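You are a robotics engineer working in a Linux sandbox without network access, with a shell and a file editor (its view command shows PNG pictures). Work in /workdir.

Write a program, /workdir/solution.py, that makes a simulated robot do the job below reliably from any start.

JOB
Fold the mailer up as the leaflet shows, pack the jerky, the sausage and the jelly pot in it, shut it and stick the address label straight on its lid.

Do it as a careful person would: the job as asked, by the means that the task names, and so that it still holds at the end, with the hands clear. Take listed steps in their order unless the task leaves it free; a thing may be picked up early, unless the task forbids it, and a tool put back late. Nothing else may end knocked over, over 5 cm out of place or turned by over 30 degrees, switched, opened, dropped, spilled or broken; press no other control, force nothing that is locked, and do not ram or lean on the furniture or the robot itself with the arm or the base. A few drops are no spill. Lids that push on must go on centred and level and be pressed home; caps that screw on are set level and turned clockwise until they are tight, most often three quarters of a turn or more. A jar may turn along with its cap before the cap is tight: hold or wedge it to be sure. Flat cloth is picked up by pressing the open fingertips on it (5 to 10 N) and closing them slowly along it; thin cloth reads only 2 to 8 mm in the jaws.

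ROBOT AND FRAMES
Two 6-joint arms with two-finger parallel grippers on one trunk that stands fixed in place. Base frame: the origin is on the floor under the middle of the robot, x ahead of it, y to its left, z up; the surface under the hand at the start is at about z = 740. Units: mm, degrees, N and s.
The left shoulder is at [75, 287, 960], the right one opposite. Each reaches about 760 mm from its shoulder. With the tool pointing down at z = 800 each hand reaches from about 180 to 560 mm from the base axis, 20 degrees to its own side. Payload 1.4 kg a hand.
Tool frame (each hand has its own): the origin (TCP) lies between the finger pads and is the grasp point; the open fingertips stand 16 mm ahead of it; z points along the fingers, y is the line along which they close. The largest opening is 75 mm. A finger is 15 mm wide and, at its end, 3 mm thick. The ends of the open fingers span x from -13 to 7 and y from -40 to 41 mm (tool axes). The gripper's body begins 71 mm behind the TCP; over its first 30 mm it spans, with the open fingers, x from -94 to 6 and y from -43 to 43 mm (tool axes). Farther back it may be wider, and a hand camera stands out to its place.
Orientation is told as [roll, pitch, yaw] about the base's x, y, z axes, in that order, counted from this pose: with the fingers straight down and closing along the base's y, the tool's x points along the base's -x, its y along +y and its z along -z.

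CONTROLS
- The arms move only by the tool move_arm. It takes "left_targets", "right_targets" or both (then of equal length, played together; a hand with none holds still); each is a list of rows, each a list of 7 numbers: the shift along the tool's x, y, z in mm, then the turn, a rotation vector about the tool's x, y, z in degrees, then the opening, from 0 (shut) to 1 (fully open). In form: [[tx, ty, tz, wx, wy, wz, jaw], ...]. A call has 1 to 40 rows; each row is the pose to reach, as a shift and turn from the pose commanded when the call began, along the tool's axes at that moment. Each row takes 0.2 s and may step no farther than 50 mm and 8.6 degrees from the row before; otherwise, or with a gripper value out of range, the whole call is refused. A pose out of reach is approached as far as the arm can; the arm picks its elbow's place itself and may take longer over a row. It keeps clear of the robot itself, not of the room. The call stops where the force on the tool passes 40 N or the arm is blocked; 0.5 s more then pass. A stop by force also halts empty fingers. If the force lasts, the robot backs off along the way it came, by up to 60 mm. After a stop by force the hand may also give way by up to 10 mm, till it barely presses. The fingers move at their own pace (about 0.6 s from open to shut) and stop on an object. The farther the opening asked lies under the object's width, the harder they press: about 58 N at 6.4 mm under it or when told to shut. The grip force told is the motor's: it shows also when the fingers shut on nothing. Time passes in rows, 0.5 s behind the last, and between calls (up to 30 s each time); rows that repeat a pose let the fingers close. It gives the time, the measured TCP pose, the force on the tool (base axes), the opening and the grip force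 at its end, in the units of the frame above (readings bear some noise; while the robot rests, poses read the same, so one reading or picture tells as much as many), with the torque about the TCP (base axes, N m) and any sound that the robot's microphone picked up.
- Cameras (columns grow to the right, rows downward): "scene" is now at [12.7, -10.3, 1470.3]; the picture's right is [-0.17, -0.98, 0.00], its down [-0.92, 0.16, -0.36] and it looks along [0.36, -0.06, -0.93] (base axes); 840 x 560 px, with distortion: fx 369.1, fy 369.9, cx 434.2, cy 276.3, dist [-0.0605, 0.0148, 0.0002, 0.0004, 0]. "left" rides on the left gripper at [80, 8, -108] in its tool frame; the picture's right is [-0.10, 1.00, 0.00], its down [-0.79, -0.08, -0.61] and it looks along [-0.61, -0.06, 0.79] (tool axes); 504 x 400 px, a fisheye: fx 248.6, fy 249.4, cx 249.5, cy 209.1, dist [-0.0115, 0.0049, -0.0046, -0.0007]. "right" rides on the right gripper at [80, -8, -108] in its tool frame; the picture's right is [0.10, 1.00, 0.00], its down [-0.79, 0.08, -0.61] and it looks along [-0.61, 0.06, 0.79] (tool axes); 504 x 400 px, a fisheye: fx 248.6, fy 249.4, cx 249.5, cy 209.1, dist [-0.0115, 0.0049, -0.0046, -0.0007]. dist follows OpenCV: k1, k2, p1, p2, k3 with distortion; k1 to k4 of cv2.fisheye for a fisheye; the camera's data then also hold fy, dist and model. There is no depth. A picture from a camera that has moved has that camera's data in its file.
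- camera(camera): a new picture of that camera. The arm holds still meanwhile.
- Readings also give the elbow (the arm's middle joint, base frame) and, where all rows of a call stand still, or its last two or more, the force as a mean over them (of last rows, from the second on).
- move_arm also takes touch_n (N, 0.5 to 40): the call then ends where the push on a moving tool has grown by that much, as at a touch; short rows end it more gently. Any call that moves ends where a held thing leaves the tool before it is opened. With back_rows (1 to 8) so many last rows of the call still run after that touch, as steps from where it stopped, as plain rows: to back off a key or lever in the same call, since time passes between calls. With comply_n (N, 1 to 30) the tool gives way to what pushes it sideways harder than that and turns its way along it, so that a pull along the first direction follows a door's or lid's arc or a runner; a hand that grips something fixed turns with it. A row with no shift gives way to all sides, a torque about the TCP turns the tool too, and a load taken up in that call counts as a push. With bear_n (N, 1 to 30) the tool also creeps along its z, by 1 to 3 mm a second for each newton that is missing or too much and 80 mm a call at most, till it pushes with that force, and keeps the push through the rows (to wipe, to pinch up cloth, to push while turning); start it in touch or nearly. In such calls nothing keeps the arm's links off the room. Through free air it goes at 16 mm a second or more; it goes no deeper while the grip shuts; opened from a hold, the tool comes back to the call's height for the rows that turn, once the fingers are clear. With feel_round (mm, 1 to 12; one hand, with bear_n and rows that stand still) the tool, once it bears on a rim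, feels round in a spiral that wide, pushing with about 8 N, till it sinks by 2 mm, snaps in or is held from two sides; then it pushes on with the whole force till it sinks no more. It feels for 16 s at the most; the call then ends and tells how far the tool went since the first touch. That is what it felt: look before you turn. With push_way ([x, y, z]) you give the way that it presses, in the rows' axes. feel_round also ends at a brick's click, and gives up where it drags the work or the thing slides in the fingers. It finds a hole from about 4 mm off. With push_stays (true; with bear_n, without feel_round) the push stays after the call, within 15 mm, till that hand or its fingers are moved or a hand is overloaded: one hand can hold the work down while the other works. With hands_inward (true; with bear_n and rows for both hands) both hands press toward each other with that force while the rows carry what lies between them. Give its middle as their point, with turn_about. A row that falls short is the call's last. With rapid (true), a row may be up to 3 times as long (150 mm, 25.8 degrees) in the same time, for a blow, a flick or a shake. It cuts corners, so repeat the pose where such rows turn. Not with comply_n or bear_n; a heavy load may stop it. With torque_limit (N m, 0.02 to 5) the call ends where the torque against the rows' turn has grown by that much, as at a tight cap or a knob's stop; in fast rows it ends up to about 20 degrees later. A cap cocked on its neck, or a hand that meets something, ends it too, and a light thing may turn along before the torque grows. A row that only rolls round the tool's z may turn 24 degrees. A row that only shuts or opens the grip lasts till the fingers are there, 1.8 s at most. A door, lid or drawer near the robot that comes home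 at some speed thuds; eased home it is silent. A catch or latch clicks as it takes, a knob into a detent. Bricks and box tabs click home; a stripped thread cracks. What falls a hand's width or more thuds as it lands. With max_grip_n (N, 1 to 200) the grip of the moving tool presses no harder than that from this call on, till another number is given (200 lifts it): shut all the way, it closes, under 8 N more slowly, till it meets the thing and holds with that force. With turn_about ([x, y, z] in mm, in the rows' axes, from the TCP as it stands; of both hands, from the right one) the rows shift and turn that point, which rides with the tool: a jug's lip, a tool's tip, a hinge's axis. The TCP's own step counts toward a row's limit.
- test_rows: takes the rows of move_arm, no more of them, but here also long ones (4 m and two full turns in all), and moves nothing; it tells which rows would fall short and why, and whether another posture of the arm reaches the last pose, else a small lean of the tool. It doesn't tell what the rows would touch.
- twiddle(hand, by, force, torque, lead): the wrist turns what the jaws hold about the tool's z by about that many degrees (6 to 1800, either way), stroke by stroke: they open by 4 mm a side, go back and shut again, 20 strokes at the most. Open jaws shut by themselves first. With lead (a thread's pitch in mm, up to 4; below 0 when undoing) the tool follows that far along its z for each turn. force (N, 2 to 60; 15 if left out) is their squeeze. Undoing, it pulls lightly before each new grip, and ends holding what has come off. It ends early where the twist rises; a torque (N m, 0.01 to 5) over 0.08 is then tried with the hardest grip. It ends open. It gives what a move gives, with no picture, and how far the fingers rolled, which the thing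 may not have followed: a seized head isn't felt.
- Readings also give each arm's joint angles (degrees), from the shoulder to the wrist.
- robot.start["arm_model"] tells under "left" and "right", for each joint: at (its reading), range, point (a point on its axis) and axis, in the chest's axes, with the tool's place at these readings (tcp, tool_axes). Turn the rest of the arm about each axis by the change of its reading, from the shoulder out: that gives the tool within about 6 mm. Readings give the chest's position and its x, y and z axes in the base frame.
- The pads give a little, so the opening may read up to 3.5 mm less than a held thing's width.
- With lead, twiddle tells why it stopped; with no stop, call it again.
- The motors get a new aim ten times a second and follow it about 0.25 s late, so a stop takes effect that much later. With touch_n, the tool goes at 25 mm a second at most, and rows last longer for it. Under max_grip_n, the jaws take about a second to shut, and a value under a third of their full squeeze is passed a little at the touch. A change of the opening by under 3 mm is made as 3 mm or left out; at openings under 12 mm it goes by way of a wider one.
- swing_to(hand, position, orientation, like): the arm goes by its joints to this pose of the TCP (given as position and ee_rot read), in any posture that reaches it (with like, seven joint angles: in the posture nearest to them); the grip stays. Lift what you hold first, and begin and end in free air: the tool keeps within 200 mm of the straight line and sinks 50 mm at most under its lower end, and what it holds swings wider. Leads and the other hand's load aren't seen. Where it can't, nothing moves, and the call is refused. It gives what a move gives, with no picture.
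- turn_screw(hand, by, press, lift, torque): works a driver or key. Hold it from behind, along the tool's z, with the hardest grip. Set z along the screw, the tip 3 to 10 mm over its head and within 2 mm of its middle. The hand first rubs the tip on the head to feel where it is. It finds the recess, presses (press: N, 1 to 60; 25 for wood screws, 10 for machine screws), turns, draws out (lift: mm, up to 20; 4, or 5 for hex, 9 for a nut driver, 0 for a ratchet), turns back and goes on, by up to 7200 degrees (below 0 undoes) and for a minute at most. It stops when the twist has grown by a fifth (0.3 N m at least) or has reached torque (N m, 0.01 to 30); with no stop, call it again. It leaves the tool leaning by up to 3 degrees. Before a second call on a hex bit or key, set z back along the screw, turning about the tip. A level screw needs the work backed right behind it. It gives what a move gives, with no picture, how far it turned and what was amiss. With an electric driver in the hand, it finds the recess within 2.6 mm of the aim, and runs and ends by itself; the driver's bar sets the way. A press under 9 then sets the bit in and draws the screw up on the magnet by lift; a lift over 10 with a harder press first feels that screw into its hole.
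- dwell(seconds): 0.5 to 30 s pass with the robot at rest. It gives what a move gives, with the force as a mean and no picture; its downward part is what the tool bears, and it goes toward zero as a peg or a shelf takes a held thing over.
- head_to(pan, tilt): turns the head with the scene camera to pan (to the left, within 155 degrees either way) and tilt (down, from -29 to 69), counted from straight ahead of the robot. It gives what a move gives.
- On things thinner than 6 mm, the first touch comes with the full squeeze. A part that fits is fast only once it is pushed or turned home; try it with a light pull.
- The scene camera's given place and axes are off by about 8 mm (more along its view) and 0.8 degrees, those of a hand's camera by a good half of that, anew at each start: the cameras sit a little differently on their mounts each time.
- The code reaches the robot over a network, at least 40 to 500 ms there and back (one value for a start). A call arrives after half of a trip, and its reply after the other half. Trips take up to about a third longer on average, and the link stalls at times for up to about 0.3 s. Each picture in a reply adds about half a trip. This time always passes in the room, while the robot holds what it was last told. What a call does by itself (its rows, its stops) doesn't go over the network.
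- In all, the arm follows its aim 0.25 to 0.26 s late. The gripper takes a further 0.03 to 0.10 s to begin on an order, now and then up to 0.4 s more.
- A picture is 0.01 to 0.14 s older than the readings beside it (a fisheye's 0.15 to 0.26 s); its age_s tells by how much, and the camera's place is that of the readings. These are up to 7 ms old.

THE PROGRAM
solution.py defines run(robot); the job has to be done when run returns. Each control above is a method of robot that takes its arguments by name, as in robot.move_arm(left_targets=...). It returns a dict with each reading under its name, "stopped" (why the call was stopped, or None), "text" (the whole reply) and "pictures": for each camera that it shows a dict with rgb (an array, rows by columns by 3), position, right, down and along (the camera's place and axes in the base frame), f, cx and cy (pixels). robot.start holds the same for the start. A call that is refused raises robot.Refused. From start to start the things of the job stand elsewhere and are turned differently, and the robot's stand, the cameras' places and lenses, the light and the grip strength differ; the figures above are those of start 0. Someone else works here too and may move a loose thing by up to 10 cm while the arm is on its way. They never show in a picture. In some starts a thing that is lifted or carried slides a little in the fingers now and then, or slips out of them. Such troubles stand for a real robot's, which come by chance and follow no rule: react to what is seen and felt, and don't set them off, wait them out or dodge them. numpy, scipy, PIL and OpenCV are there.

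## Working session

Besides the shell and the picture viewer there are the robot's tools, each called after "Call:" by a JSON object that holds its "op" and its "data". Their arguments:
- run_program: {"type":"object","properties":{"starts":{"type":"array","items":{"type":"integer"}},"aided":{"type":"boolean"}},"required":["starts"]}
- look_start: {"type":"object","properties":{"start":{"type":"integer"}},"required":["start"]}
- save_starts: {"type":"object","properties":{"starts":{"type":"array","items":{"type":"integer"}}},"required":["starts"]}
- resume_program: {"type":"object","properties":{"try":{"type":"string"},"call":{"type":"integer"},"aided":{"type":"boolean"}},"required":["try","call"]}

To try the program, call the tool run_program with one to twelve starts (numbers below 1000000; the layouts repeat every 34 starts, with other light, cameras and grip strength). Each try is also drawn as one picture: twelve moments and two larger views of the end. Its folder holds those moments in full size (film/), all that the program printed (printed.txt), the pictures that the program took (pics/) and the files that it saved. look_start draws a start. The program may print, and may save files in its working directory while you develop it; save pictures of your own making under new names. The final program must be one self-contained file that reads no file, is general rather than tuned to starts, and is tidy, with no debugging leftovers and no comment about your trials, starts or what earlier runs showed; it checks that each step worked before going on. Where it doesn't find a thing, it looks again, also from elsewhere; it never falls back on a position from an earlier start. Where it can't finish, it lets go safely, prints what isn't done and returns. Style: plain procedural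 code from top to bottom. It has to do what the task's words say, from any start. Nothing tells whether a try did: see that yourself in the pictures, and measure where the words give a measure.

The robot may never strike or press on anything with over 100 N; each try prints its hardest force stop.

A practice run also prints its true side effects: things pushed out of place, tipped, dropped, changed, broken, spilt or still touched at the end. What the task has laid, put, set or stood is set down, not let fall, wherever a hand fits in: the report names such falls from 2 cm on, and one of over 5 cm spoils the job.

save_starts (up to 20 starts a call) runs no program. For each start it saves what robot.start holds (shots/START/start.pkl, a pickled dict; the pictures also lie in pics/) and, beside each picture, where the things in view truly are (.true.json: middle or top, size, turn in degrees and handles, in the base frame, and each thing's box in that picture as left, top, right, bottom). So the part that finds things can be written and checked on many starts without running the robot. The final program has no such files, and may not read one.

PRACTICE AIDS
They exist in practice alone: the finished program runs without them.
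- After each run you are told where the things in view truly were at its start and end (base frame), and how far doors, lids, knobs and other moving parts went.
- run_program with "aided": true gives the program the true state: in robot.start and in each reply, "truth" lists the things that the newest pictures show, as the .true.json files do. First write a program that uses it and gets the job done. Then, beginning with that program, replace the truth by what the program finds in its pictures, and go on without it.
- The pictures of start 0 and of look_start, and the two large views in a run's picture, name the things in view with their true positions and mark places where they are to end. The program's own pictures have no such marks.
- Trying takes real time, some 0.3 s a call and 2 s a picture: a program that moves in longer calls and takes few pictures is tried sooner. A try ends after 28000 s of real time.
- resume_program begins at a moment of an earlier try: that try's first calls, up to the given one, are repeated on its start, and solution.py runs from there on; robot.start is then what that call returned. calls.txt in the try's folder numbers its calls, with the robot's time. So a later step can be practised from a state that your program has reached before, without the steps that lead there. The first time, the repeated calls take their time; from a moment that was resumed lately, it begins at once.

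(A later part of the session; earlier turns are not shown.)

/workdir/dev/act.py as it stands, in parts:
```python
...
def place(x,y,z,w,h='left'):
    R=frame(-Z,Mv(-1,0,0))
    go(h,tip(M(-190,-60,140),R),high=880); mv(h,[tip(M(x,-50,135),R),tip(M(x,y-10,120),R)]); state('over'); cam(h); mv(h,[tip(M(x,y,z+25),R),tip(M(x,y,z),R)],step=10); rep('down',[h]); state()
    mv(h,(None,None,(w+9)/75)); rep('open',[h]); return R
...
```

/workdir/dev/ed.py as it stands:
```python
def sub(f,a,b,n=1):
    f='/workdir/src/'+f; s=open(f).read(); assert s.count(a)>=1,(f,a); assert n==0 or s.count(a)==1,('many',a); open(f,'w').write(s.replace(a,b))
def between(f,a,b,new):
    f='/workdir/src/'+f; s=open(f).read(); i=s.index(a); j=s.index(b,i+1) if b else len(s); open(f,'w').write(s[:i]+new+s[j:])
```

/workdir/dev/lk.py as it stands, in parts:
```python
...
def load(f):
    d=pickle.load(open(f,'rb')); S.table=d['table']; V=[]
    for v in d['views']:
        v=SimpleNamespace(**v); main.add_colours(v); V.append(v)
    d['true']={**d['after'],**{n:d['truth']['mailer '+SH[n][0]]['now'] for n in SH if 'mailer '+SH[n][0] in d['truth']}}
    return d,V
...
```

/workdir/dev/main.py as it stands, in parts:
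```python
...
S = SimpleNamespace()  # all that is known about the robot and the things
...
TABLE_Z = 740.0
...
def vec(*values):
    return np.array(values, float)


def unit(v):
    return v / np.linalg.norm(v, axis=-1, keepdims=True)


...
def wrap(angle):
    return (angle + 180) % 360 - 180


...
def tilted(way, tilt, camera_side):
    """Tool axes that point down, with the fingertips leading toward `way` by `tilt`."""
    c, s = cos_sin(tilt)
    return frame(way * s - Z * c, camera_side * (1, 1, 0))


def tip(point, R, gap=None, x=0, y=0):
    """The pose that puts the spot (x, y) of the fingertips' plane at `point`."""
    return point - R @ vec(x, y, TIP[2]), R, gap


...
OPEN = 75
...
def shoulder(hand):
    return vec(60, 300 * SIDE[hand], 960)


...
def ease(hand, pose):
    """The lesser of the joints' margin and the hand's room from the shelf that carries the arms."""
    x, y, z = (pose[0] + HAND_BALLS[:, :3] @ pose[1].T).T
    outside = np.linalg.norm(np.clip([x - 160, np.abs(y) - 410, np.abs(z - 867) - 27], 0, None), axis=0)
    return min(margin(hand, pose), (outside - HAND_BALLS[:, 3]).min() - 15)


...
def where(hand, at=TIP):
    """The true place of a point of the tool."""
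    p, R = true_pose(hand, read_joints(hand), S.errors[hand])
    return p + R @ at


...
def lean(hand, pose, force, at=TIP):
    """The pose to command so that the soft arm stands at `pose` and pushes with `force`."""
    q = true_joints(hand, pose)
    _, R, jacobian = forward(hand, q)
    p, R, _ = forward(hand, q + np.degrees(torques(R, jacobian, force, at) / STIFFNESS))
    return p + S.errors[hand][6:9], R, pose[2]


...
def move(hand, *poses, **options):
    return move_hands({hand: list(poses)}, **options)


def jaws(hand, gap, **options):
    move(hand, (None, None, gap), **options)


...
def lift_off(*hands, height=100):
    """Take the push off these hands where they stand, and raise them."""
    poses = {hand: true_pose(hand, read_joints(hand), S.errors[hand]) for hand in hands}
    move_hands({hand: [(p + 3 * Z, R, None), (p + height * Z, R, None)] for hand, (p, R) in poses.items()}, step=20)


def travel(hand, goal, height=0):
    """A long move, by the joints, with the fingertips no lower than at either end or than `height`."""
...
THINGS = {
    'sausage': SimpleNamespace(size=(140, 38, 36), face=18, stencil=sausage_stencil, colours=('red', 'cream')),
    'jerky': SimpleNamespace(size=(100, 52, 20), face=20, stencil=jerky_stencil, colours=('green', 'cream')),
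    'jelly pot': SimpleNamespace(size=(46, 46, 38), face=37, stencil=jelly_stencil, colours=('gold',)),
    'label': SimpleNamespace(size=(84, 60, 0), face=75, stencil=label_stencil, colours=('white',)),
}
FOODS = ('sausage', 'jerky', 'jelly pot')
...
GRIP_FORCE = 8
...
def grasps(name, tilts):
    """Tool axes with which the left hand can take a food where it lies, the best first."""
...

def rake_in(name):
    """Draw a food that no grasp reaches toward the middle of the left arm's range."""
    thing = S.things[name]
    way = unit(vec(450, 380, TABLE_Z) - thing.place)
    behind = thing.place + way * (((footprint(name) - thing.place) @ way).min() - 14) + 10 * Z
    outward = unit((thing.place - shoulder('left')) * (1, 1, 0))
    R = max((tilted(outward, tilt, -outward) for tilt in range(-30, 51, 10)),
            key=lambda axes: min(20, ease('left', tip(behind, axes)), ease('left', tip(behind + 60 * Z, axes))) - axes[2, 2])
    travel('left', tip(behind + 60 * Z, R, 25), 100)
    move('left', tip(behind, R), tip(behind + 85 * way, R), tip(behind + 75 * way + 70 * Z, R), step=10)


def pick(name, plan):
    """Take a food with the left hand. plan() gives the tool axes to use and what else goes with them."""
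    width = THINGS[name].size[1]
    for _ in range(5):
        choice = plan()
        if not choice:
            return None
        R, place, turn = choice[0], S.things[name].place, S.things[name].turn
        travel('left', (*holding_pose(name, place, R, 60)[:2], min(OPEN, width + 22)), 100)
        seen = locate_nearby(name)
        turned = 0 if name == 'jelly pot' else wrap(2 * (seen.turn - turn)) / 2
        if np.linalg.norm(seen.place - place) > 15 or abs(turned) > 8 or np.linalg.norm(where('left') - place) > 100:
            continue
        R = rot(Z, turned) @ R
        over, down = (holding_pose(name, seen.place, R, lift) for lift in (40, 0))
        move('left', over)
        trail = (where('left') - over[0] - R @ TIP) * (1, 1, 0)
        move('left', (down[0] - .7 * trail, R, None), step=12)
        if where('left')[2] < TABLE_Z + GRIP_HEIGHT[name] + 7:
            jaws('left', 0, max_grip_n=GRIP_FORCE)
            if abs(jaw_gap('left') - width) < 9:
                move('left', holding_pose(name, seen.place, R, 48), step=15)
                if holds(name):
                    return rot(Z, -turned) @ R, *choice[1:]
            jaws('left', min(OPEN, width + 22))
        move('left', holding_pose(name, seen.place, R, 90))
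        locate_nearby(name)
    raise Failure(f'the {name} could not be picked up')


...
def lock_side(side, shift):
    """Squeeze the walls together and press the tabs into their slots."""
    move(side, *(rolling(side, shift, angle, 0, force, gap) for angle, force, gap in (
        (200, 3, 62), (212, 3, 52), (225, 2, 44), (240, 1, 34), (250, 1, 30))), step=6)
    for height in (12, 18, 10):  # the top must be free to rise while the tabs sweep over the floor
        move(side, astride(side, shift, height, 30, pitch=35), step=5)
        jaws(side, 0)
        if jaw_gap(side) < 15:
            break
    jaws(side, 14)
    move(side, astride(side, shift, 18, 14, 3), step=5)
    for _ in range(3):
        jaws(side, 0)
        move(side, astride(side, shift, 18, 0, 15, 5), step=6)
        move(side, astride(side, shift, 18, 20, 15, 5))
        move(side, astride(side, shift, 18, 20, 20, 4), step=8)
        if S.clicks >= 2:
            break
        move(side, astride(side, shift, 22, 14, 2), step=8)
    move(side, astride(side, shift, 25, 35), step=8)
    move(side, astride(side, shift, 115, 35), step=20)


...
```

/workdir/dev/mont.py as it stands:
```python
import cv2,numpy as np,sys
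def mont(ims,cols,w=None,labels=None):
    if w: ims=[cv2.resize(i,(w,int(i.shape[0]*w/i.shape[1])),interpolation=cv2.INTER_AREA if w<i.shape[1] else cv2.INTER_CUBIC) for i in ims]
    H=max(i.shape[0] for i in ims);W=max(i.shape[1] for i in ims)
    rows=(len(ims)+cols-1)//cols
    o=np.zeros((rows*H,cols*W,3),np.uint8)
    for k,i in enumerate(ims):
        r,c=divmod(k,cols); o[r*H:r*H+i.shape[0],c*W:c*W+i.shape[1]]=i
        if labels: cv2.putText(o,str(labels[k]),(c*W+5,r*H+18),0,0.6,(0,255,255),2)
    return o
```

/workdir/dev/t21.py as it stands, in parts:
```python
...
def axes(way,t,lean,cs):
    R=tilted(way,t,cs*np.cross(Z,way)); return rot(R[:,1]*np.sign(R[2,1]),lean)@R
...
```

Call:
{"op": "resume_program", "data": {"try": "085_start22", "call": 461, "aided": true}}

```text
start 22: the program ran to its end; ended at 1354 s after 266 calls; force stops 2, the hardest at 40 N; side effects: none; picture: runs/086_start22/film.png
truly, at the start (base frame, mm): mailer middle [369.0, -66.0, 741.0], turned -97.0 degrees; jerky middle [688.0, 123.0, 750.0], turned 118.0 degrees; mailer inside top [373.0, -67.0, 743.0], turned -97.0 degrees; sausage middle [394.0, 423.0, 758.0], turned -101.0 degrees; jelly pot middle [535.0, 221.0, 759.0], turned 132.0 degrees; address label middle [440.0, -423.0, 815.0], turned -92.0 degrees; mailer front wall middle [274.0, -55.0, 741.0], turned to 0.0 degrees (shut 90.0, open 0.0); mailer right front ear middle [260.0, -180.0, 741.0], turned to -0.0 degrees (shut 90.0, open 0.0); mailer right outer wall middle [353.0, -201.0, 741.0], turned to 0.0 degrees (shut 90.0, open 0.0); mailer right wall top middle [349.0, -239.0, 741.0], turned to 0.0 degrees (shut 90.0, open 0.0); mailer back wall middle [464.0, -78.0,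 741.0], turned to -0.0 degrees (shut 90.0, open 0.0); mailer left front ear middle [290.0, 69.0, 741.0], turned to -0.0 degrees (shut 90.0, open 0.0); mailer right back ear middle [448.0, -202.0, 741.0], turned to 0.0 degrees (shut 90.0, open 0.0); mailer left outer wall middle [385.0, 68.0, 741.0], turned to 0.0 degrees (shut 90.0, open 0.0); mailer left inner wall middle [394.0, 143.0, 741.0], turned to 0.0 degrees (shut 90.0, open 0.0); mailer right inner wall middle [344.0, -276.0, 741.0], turned to 0.0 degrees (shut 90.0, open 0.0)
truly, at the end (base frame, mm): mailer middle [389.0, -32.0, 741.0], turned -95.0 degrees; jerky middle [624.0, 191.0, 750.0], turned 118.0 degrees; mailer inside top [393.0, -32.0, 743.0], turned -95.0 degrees; sausage middle [430.0, -35.0, 761.0], turned 85.0 degrees; jelly pot middle [550.0, 299.0, 759.0], turned 131.0 degrees; address label middle [440.0, -423.0, 815.0], turned -92.0 degrees; label feeder middle [481.0, -424.0, 777.0], turned -92.0 degrees; mailer right lid wing middle [462.0, -154.0, 867.0], turned to 5.1 degrees (shut 90.0, open 0.0); mailer right wall top middle [380.0, -129.0, 811.0], turned to 89.1 degrees (shut 90.0, open 0.0); mailer right outer wall middle [380.0, -133.0, 776.0], turned to 89.6 degrees (shut 90.0, open 0.0); mailer right inner wall middle [380.0, -126.0, 777.0], turned to 90.3 degrees (shut 90.0, open 0.0); mailer left lid wing middle [485.0, 75.0, 866.0], turned to 1.3 degrees (shut 90.0, open 0.0); mailer left wall top middle [398.0, 65.0, 811.0], turned to 88.7 degrees (shut 90.0, open 0.0); mailer left outer wall middle [398.0, 69.0, 776.0], turned to 89.6 degrees (shut 90.0, open 0.0); mailer left inner wall middle [397.0, 61.0, 777.0], turned to 90.7 degrees (shut 90.0, open 0.0); mailer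 tuck flap middle [511.0, -43.0, 949.0], turned to -1.2 degrees (shut 90.0, open 0.0)
truly, parts that move: mailer front wall turns from 90 (shut) to 0 (open) degrees: 0 at the start, 0 to 143.9 on the way, 89.7 at the end; mailer right front ear turns from 90 (shut) to 0 (open) degrees: -0 at the start, -20.6 to 147.9 on the way, 89.5 at the end; mailer right outer wall turns from 90 (shut) to 0 (open) degrees: 0 at the start, 0 to 90.2 on the way, 89.6 at the end; mailer right wall top turns from 90 (shut) to 0 (open) degrees: 0 at the start, -0.1 to 98 on the way, 89.1 at the end; mailer back wall turns from 90 (shut) to 0 (open) degrees: -0 at the start, -0.1 to 149.6 on the way, 89.1 at the end; mailer left front ear turns from 90 (shut) to 0 (open) degrees: -0 at the start, -20.6 to 154 on the way, 89.5 at the end; mailer right back ear turns from 90 (shut) to 0 (open) degrees: 0 at the start, -39 to 151.4 on the way, 89.5 at the end; mailer left outer wall turns from 90 (shut) to 0 (open) degrees: 0 at the start, 0 to 90.3 on the way, 89.6 at the end
checkpoint 3.9 9 461
9@461 10@661 11@682 FAILURE the jerky could not be picked up real 746s
```

```bash
cd /workdir; cut -c1-210 runs/086_start22/log.txt
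```

```text
== 9 locking the left side call 461 t841 real 0
  478 hook:1228 lo=5 lt=3 li=3 l[-243  -8  20]g0
  479 hook:1229 lo=0 lt=1 li=1 l[-256 -10  20]g0
  491 hook:1234 lo=6 lt=5 li=4 l[-240  -8  22]g0
  492 hook:1235 lo=13 lt=10 li=9 l[-231  -8  50]g0
  493 raise_side:1427 lo=86 lt=7 li=6 l[-100  -9 119]g0
  496 LOOK raise_side:1429 d0.000 0.9s err 3.4,3.4,0.3 lid=-25/-21 lfe=84/89 lo=84/86 lt=13/6 li=2/6
  497 roll_over:1450 lo=90 l[-121  -1 103]g74
  498 roll_over:1451 lbe=90 lt=98 li=11 l[-88 -10 60]g72
  499 lock_side:1478 li=58 l[-89 23 27]g30
  500 lock_side:1481 li=61 l[-89 27 19]g30
  501 lock_side:1482 li=64 l[-90 28 19]g27
  502 lock_side:1481 li=62 l[-89 27 19]g30
  503 lock_side:1482 li=64 l[-90 27 19]g27
  504 lock_side:1481 li=62 l[-88 28 17]g30
  505 lock_side:1482 lt=96 li=66 l[-90 28 16]g27
  509 lock_side:1489 lt=91 li=74 l[-94 28 14]g25
  522 lock_side:1494 li=75 l[-91 32 20]g24
  523 lock_side:1495 lo=89 lt=89 li=69 l[-90 33 22]g35
  524 lock_side:1496 lbe=85 lt=58 li=44 l[-93 32 111]g35
  525 fold_side:1533 lo=50 r[ 45 -19 101]g0
  526 fold_side:1534 lid=-22 l[-375 -70 222]g75
  532 LOOK fold_side:1537 d0.006 0.8s err 3.4,5.1,-0.0 lbe=90/85 lo=51/50 lt=89/58 li=90/44
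  537 LOOK fold_side:1541 d0.000 1.4s err 3.4,4.9,0.1 lbe=90/85 lt=51/58 li=49/44
  543 regain_side:1465 lfe=90 lbe=90 lo=90 l[-70 -9 61]g64
  544 lock_side:1478 lo=89 lt=86 li=72 l[-89 20 25]g32
  545 lock_side:1481 lt=90 l[-90 26 17]g32
  546 lock_side:1482 lt=88 li=77 l[-90 26 17]g24
  547 lock_side:1481 li=75 l[-90 26 18]g30
  548 lock_side:1482 li=79 l[-91 26 17]g23
  549 lock_side:1481 li=75 l[-91 26 14]g30
  550 lock_side:1482 lt=86 li=80 l[-91 26 14]g24
  562 lock_side:1494 li=82 l[-92 32 20]g22
  568 lock_side:1495 li=76 l[-92 33 22]g35
  569 lock_side:1496 lbe=85 lo=51 lt=58 li=48 l[-98 32 112]g35
  577 LOOK fold_side:1537 d0.005 0.9s err 3.6,5.6,-0.0 lbe=90/85 lo=51/51 lt=90/58 li=90/48
  582 LOOK fold_side:1541 d0.000 1.5s err 3.5,5.4,-0.0 lbe=90/85 lt=49/58 li=55/48
  588 regain_side:1465 lbe=90 lo=90 l[-71 -9 63]g63
  589 lock_side:1478 lo=89 lt=83 li=76 l[-90 18 24]g31
  590 lock_side:1481 lt=87 li=75 l[-90 26 16]g31
  591 lock_side:1482 M385,-33,0 y-95 t0 lt=86 li=81 l[-91 26 16]g24
  592 lock_side:1481 li=78 l[-91 26 17]g30
  593 lock_side:1482 lt=83 li=85 l[-91 26 17]g22
  594 lock_side:1481 li=80 l[-91 27 16]g30
  595 lock_side:1482 li=84 l[-91 27 16]g22
  607 lock_side:1494 li=86 l[-93 32 21]g21
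  613 lock_side:1495 li=79 l[-93 33 22]g35
  614 lock_side:1496 lbe=85 lo=51 lt=58 li=51 l[-96 32 112]g35
  622 LOOK fold_side:1537 d0.005 0.9s err 2.5,5.2,0.0 lbe=90/85 lo=52/51 lt=88/58 li=90/51
  627 LOOK fold_side:1541 d0.000 1.3s err 2.5,5.2,-0.0 lbe=90/85 lt=45/58 li=67/51
  633 regain_side:1465 lbe=90 lo=90 l[-70 -9 62]g62
  634 lock_side:1478 lo=89 lt=81 li=78 l[-90 19 25]g30
  635 lock_side:1481 lt=86 l[-90 26 17]g30
  636 lock_side:1482 lt=82 li=85 l[-91 26 16]g22
  637 lock_side:1481 li=81 l[-92 26 17]g30
  638 lock_side:1482 li=85 l[-92 26 18]g22
  639 lock_side:1481 lt=84 li=80 l[-89 26 14]g30
  640 lock_side:1482 lt=81 li=87 l[-91 27 14]g22
  645 lock_side:1490 lt=71 li=103 l[-98 28 16]g20
  648 lock_side:1488 lt=69 li=108 l[-96 33 22]g11
  649 lock_side:1489 lt=80 li=100 l[-100  30  16]g9 heard:click, click
  650 lock_side:1490 B=89 li=98 l[-99 29 16]g20
  651 lock_side:1491 lt=87 li=92 l[-99 28 14]g20
  652 lock_side:1495 lt=89 li=91 l[-98 31 22]g33
  661 LOOK fold_side:1537 d0.000 0.9s err 3.3,5.1,0.1 
== 10 packing the sausage call 661 t1222 real 606
  664 find sausage left 0.73 err [2. 6.] 0
  668 pick:979 sausa394,469,58 y-176 t1 l[-500 -36  50]g35
  669 put_in:1574 sausa338,163,134 y86 t1 l[-189 -62 126]g35
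  670 put_in:1577 sausa386,-34,62 y85 t1 l[ 3 6 56]g35
  671 put_in:1580 sausa388,-31,21 y85 t1 l[ 1 7 15]g35
  674 push_sausage:1564 M389,-32,0 y-95 t0 sausa430,-35,21 y85 t3 l[ 3 29 23]g0
  675 push_sausage:1565 sausa430,-35,21 y85 t0 l[-1 5 21]g0
  682 LOOK pack:1604 d0.000 0.2s err 2.2,4.7,0.2 
== 11 packing the jerky call 682 t1262 real 652
  684 rake_in:955 jerky682,130,10 y118 t0 l[-187 274  71]g25
  686 find jerky left 0.51 err [-5.  9.] 0
  690 find jerky left 0.48 err [-6.  9.] -0
  692 find jerky scene 0.52 err [0. 9.] 0
  696 find jerky left 0.46 err [-7.  8.] -4
  698 find jerky scene 0.51 err [0. 9.] 0
  700 rake_in:955 jerky624,191,10 y118 t0 l[-196 266  72]g25
  702 find jerky left 0.63 err [-2.  6.] 1
  705 find jerky left None
  707 find jerky scene 0.55 err [0. 8.] 0
  710 find jerky left None
  712 find jerky scene 0.55 err [0. 8.] 0
  715 find jerky left None
  717 find jerky scene 0.55 err [0. 8.] 0
  720 find jerky left 0.40 err [-3. 17.] 1
  722 find jerky scene 0.56 err [0. 8.] 0
  725 find jerky left None
  727 find jerky scene 0.56 err [0. 8.] 0
FAILURE the jerky could not be picked up
```

```bash
cd /workdir && for s in 17 22 31 9 2; do echo "start $s: picks $(grep -c 'pick:' runs/085_start$s/log.txt), left carries $(grep 'carry_to' runs/085_start$s/log.txt | grep -c ' l\[')"; done; grep -n "max_grip_n" src/*.py | cut -c1-140; python dev/v.py 086 -i $(ls runs/086_start22/pics | grep png | tail -14 | head -4 | cut -c1-3 | tr '\n' ',' | sed 's/,$//') 2>&1 | tail -2; ls runs/086_start22/pics | grep png | tail -22 | tr '\n' ' '
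```

```text
start 17: picks 3, left carries 0
start 22: picks 2, left carries 0
start 31: picks 5, left carries 3
start 9: picks 1, left carries 3
start 2: picks 4, left carries 0
src/3_room.py:121:            jaws('left', 0, max_grip_n=GRIP_FORCE)
src/4_fold.py:188:        jaws(hand, 0, max_grip_n=30)
src/4_fold.py:190:        jaws(hand, 45, max_grip_n=200)
src/5_pack.py:54:        jaws('left', OPEN, max_grip_n=200)
src/6_close.py:51:        move_hands({hand: [(None, None, 0)] for hand in SIDE}, max_grip_n=30)
src/6_close.py:58:        move_hands({hand: [(None, None, 40)] for hand in SIDE}, max_grip_n=200)
src/6_close.py:81:        jaws('left', 0, max_grip_n=30)
src/6_close.py:85:        jaws('left', 40, max_grip_n=200)
/workdir/runs/086_start22 511l 545s 547l 580s 582l 584r 585s 587l 589r 626s 628l 630r 631s 633l 635r 672s 674l 676r 677s 679l 681r 712s 714l 716r 719l 735s 737l 741l 745l 747s 751l 753s 757l 760l 762s 765l 767s 770l 772s 775l 777s 780l 782s
712_scene.png 714_left.png 716_right.png 719_left.png 735_scene.png 737_left.png 741_left.png 745_left.png 747_scene.png 751_left.png 753_scene.png 757_left.png 760_left.png 762_scene.png 765_left.png 767_scene.png 770_left.png 772_scene.png 775_left.png 777_scene.png 780_left.png 782_scene.png 
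```

View /workdir/dev/a.png

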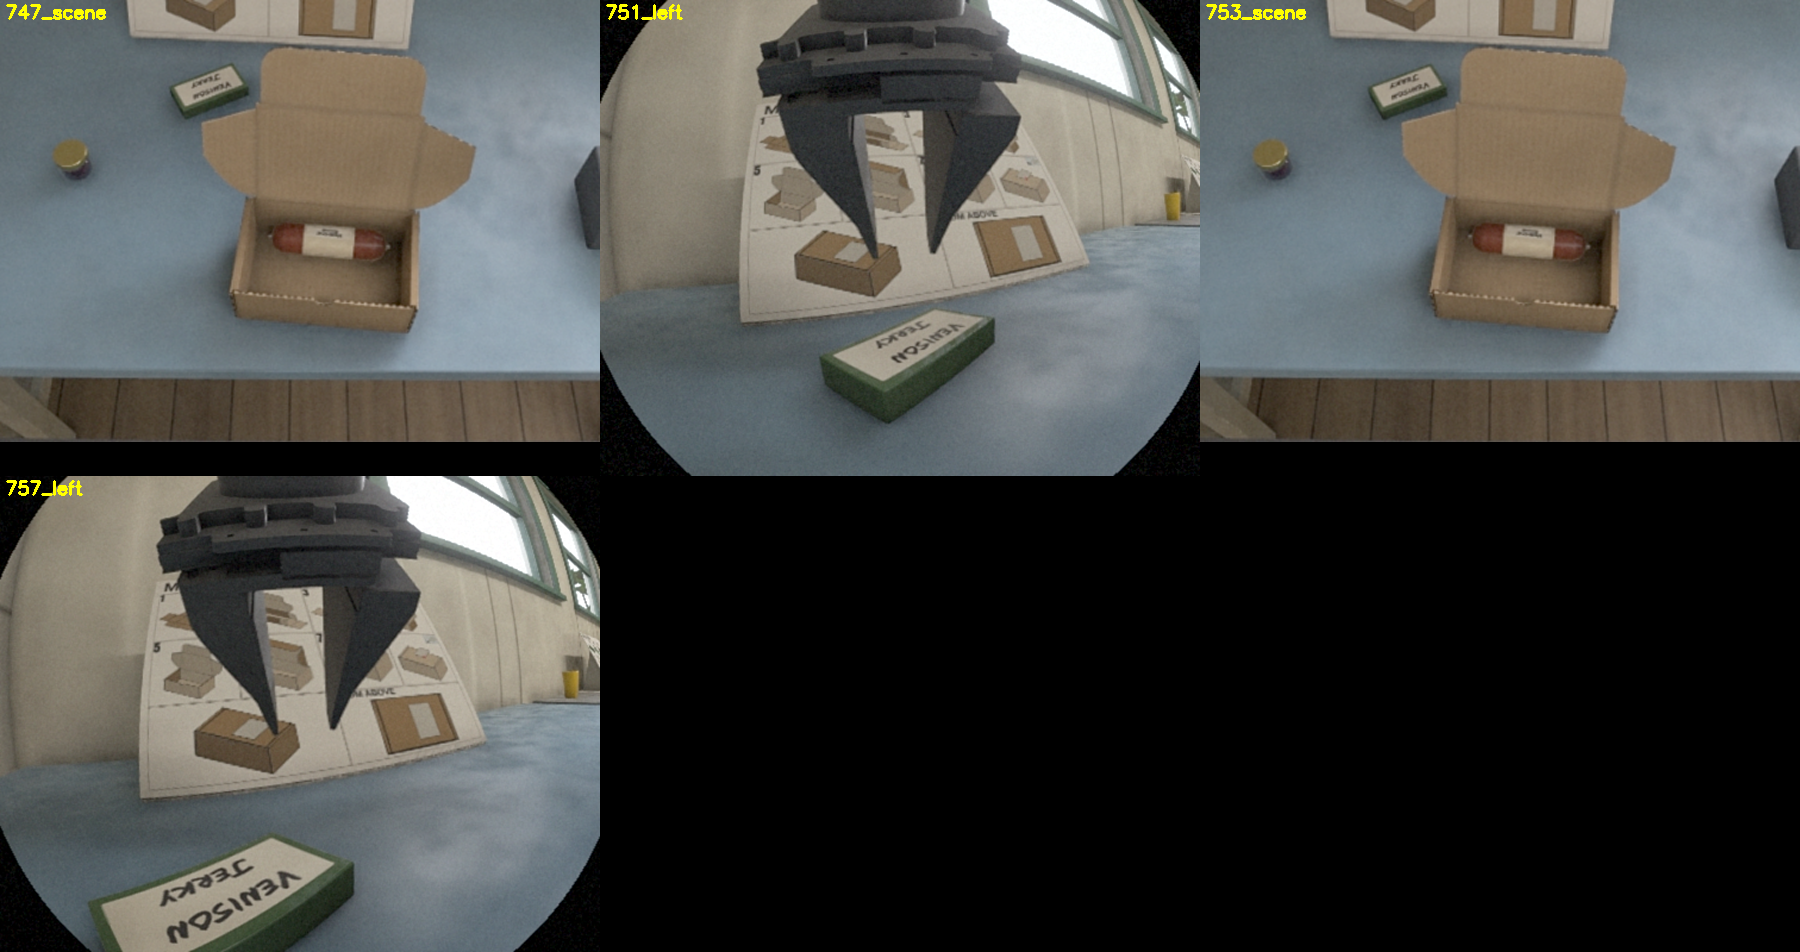

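```bash
cd /workdir && python dev/v.py 086 -i 741,745,760,765,775,762 2>&1 | tail -1 | cut -c1-50
```

```text
/workdir/runs/086_start22 511l 545s 547l 580s 582l
```

View /workdir/dev/a.png

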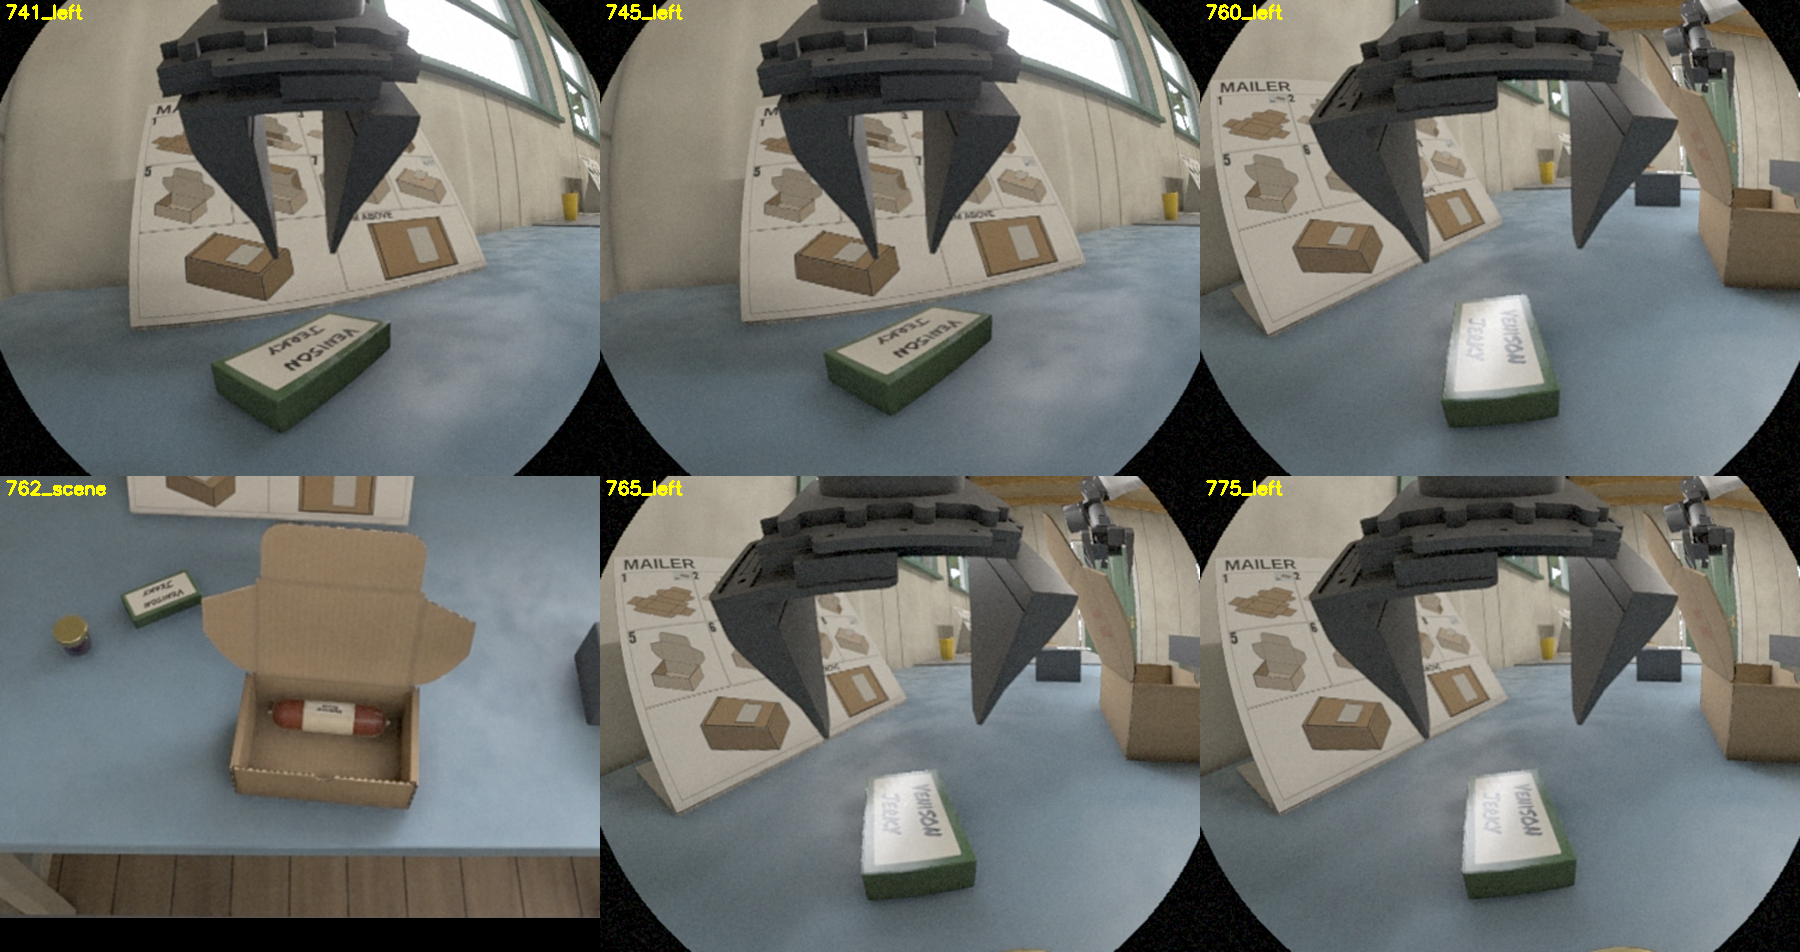

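```bash
cd /workdir/dev && cat > t36.py <<'E'
from clr import *
import pickle
L=pickle.load(open('layouts.pkl','rb'))
S.packed=[]
for s,d in L.items():
    vars(S).update(d)
    for n in FOODS:
        t=S.things[n]; r=t.place-shoulder('left'); dist=np.hypot(*r[:2]); rel=abs(wrap(2*(t.turn-np.degrees(np.arctan2(r[1],r[0]))))/2)
        a=len(grasps(n,(0,10,20))); b=len(grasps(n,(0,10,20,30,40,50,-10,-20,-30)))
        if a==0 or dist>500 or dist<200: print(s,n,t.place[:2],'dist %.0f rel %.0f'%(dist,rel),a,b)
E
python t36.py
```

```text
0 sausage [240. 272.] dist 182 rel 82 3 8
1 jerky [589. 204.] dist 538 rel 65 0 4
2 jerky [579.  72.] dist 567 rel 66 0 0
3 sausage [257.  82.] dist 294 rel 26 0 2
6 jerky [618. 131.] dist 583 rel 36 0 2
6 jelly pot [629. 286.] dist 569 rel 55 0 18
7 jerky [254. 141.] dist 251 rel 8 0 2
9 jerky [211. 412.] dist 188 rel 54 0 3
12 jerky [659. 124.] dist 624 rel 35 0 1
16 jerky [623. 322.] dist 563 rel 11 0 3
16 jelly pot [588. 184.] dist 541 rel 84 2 24
17 jerky [565. 290.] dist 505 rel 34 1 4
20 jerky [577. 229.] dist 522 rel 44 1 4
22 jerky [688. 123.] dist 652 rel 46 0 0
23 jerky [650. 417.] dist 601 rel 41 0 2
25 jerky [567. 161.] dist 526 rel 6 1 4
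27 jerky [581. 316.] dist 521 rel 24 1 4
28 jerky [257. 279.] dist 198 rel 75 6 11
29 sausage [537. 462.] dist 504 rel 5 1 4
30 jelly pot [234. 243.] dist 183 rel 84 1 19
33 sausage [249. 366.] dist 200 rel 2 0 2
```

```bash
cd /workdir/dev && python - <<'E'
from ed import *
sub('1_core.py','''def jaws(hand, gap, **options):
    move(hand, (None, None, gap), **options)''','''def jaws(hand, gap, force=200):
    move(hand, (None, None, gap), max_grip_n=force)''')
sub('3_room.py',"jaws('left', 0, max_grip_n=GRIP_FORCE)","jaws('left', 0, GRIP_FORCE)")
sub('4_fold.py',"jaws(hand, 0, max_grip_n=30)","jaws(hand, 0, 30)")
sub('4_fold.py',"jaws(hand, 45, max_grip_n=200)","jaws(hand, 45)")
sub('5_pack.py',"jaws('left', OPEN, max_grip_n=200)","jaws('left', OPEN)")
sub('6_close.py',"jaws('left', 0, max_grip_n=30)","jaws('left', 0, 30)")
sub('6_close.py',"jaws('left', 40, max_grip_n=200)","jaws('left', 40)")
sub('4_fold.py',"for height in (12, 18, 10):","for height in (12, 16):")
between('3_room.py','def rake_in(','def pick(','''def rake_in(name):
    """Draw a food that no grasp reaches toward the middle of the left arm's range, the fingertips on its top."""
    thing = S.things[name]
    way = unit(vec(450, 380, TABLE_Z) - thing.place)
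    top = thing.place - 12 * way + THINGS[name].size[2] * Z
    outward = unit((thing.place - shoulder('left')) * (1, 1, 0))
    R = max((tilted(outward, tilt, -outward) for tilt in range(-30, 61, 10)),
            key=lambda axes: min(10, ease('left', tip(top, axes)), ease('left', tip(top + 50 * Z, axes))) - axes[2, 2])
    travel('left', tip(top + 50 * Z, R, 0), 100)
    move('left', tip(top + 8 * Z, R), lean('left', tip(top, R, x=6), -4.5 * Z), step=10)
    move('left', lean('left', tip(top + 95 * way, R, x=6), 2 * way - 4.5 * Z), step=8)
    lift_off('left', height=70)


''')
sub('3_room.py'," or abs(turned) > 8 or np.linalg.norm(where('left') - place) > 100:"," or abs(turned) > 8:")
sub('3_room.py',"""        move('left', over)
        trail""","""        travel('left', (*over[:2], min(OPEN, width + 22)), 0 if np.linalg.norm(where('left') - place) < 100 else 100)
        trail""")
E
python build.py; grep -n "def locate_nearby" -A10 main.py
```

```text
882:def locate_nearby(name):
883-    """Find a food with the left hand's camera near where it was, or else anywhere."""
884-    found = find_thing(take_picture('left'), name, S.things[name].place, 130)
885-    if not found or found.score < .5:
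886-        park('left')
887-        return locate(name)
888-    S.things[name] = found
889-    return found
890-
891-
892-def rectangle(place, turn, length, width):
```

Call:
{"op": "resume_program", "data": {"try": "085_start22", "call": 461, "aided": true}}

```text
start 22: the program ran to its end; ended at 1085 s after 125 calls; force stops 0; side effects: none; picture: runs/087_start22/film.png
truly, at the start (base frame, mm): mailer middle [369.0, -66.0, 741.0], turned -97.0 degrees; jerky middle [688.0, 123.0, 750.0], turned 118.0 degrees; mailer inside top [373.0, -67.0, 743.0], turned -97.0 degrees; sausage middle [394.0, 423.0, 758.0], turned -101.0 degrees; jelly pot middle [535.0, 221.0, 759.0], turned 132.0 degrees; address label middle [440.0, -423.0, 815.0], turned -92.0 degrees; mailer front wall middle [274.0, -55.0, 741.0], turned to 0.0 degrees (shut 90.0, open 0.0); mailer right front ear middle [260.0, -180.0, 741.0], turned to -0.0 degrees (shut 90.0, open 0.0); mailer right outer wall middle [353.0, -201.0, 741.0], turned to 0.0 degrees (shut 90.0, open 0.0); mailer right wall top middle [349.0, -239.0, 741.0], turned to 0.0 degrees (shut 90.0, open 0.0); mailer back wall middle [464.0, -78.0, 741.0], turned to -0.0 degrees (shut 90.0, open 0.0); mailer left front ear middle [290.0, 69.0, 741.0], turned to -0.0 degrees (shut 90.0, open 0.0); mailer right back ear middle [448.0, -202.0, 741.0], turned to 0.0 degrees (shut 90.0, open 0.0); mailer left outer wall middle [385.0, 68.0, 741.0], turned to 0.0 degrees (shut 90.0, open 0.0); mailer left inner wall middle [394.0, 143.0, 741.0], turned to 0.0 degrees (shut 90.0, open 0.0); mailer right inner wall middle [344.0, -276.0, 741.0], turned to 0.0 degrees (shut 90.0, open 0.0)
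truly, at the end (base frame, mm): mailer middle [389.0, -35.0, 741.0], turned -96.0 degrees; jerky middle [688.0, 123.0, 750.0], turned 117.0 degrees; mailer inside top [393.0, -35.0, 743.0], turned -96.0 degrees; sausage middle [430.0, -39.0, 761.0], turned 84.0 degrees; jelly pot middle [550.0, 299.0, 759.0], turned 131.0 degrees; address label middle [440.0, -423.0, 815.0], turned -92.0 degrees; label feeder middle [481.0, -424.0, 777.0], turned -92.0 degrees; mailer right lid wing middle [462.0, -158.0, 867.0], turned to 5.2 degrees (shut 90.0, open 0.0); mailer right wall top middle [380.0, -132.0, 811.0], turned to 89.1 degrees (shut 90.0, open 0.0); mailer right outer wall middle [379.0, -135.0, 776.0], turned to 89.6 degrees (shut 90.0, open 0.0); mailer right inner wall middle [380.0, -128.0, 777.0], turned to 90.3 degrees (shut 90.0, open 0.0); mailer left lid wing middle [486.0, 72.0, 866.0], turned to 1.4 degrees (shut 90.0, open 0.0); mailer left wall top middle [399.0, 63.0, 810.0], turned to 91.4 degrees (shut 90.0, open 0.0); mailer left outer wall middle [399.0, 66.0, 776.0], turned to 89.6 degrees (shut 90.0, open 0.0); mailer tuck flap middle [512.0, -47.0, 949.0], turned to -1.3 degrees (shut 90.0, open 0.0); mailer lid middle [475.0, -43.0, 866.0], turned to -22.4 degrees (shut 90.0, open 0.0)
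truly, parts that move: mailer front wall turns from 90 (shut) to 0 (open) degrees: 0 at the start, 0 to 89.6 on the way, 89.6 at the end; mailer right front ear turns from 90 (shut) to 0 (open) degrees: -0 at the start, -0 to 89.5 on the way, 89.5 at the end; mailer right outer wall turns from 90 (shut) to 0 (open) degrees: 0 at the start, 0 to 89.6 on the way, 89.6 at the end; mailer right wall top turns from 90 (shut) to 0 (open) degrees: 0 at the start, 0 to 89.2 on the way, 89.1 at the end; mailer back wall turns from 90 (shut) to 0 (open) degrees: -0 at the start, -0 to 89.1 on the way, 89.1 at the end; mailer left front ear turns from 90 (shut) to 0 (open) degrees: -0 at the start, -0 to 90 on the way, 89.5 at the end; mailer right back ear turns from 90 (shut) to 0 (open) degrees: 0 at the start, 0 to 89.5 on the way, 89.5 at the end; mailer left outer wall turns from 90 (shut) to 0 (open) degrees: 0 at the start, 0 to 90.4 on the way, 89.6 at the end
checkpoint 0.9 9 461
9@461 10@517 11@538 FAILURE the jerky could not be packed real 270s
```

```bash
cd /workdir; cut -c1-210 runs/087_start22/log.txt
```

```text
== 9 locking the left side call 461 t841 real 0
  462 hook:1224 lid=-22 l[-267  -7  91]g0
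  478 hook:1230 lo=4 lt=3 li=2 l[-243  -8  18]g0
  479 hook:1231 lo=-0 lt=1 li=1 l[-256 -10  20]g0
  491 hook:1236 lo=6 lt=5 li=4 l[-240  -9  21]g0
  492 hook:1237 lo=14 lt=9 li=8 l[-231  -9  50]g0
  493 raise_side:1429 lo=86 lt=7 li=6 l[-101 -11 117]g0
  496 LOOK raise_side:1431 d0.000 0.8s err 3.6,3.3,0.4 lfe=84/89 lo=83/86 lt=14/6 li=2/6
  497 roll_over:1452 lbe=90 lo=90 l[-122  0 104]g74
  498 roll_over:1453 lt=98 li=12 l[-88 -11 60]g72
  499 lock_side:1480 li=58 l[-90 23 28]g30
  500 lock_side:1483 li=61 l[-89 28 19]g30
  501 lock_side:1484 M385,-34,0 y-96 t0 lt=74 li=107 l[-96 28 19]g9
  502 lock_side:1487 lt=80 li=100 l[-96 27 16]g14
  503 lock_side:1488 lt=90 li=89 l[-95 33 19]g14 heard:click, click
  511 fold_side:1536 B=89 l[-374 -70 223]g75
  517 LOOK fold_side:1539 d0.000 1.0s err 2.6,4.9,0.7 
== 10 packing the sausage call 517 t926 real 130
  520 find sausage left 0.72 err [1. 6.] 0
  524 pick:981 sausa393,470,57 y-176 t1 l[-502 -41  50]g36
  525 put_in:1576 sausa340,160,134 y85 t1 l[-191 -61 126]g36
  526 put_in:1579 sausa386,-36,60 y85 t1 l[ 2 6 55]g36
  527 put_in:1582 sausa388,-35,21 y85 t0 l[ 1 7 15]g36
  530 push_sausage:1566 M389,-35,0 y-96 t0 sausa430,-39,21 y84 t1 l[ 4 29 23]g0
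  538 LOOK pack:1606 d0.000 0.2s err 3.2,5.0,0.8 
== 11 packing the jerky call 538 t966 real 173
  544 find jerky left 0.44 err [-13.  13.] 0
  546 find jerky scene 0.53 err [0. 9.] -0
  552 find jerky left 0.43 err [-13.  13.] -2
  554 find jerky scene 0.52 err [1. 8.] 0
  560 find jerky left 0.45 err [-13.  14.] 1
  562 find jerky scene 0.52 err [0. 9.] 0
  568 find jerky left 0.44 err [-13.  14.] -0
  570 find jerky scene 0.52 err [0. 9.] 0
  576 find jerky left 0.44 err [-12.  13.] -0
  578 find jerky scene 0.53 err [0. 9.] 0
  584 find jerky left 0.45 err [-12.  14.] -0
  586 find jerky scene 0.52 err [0. 9.] 0
FAILURE the jerky could not be packed
```

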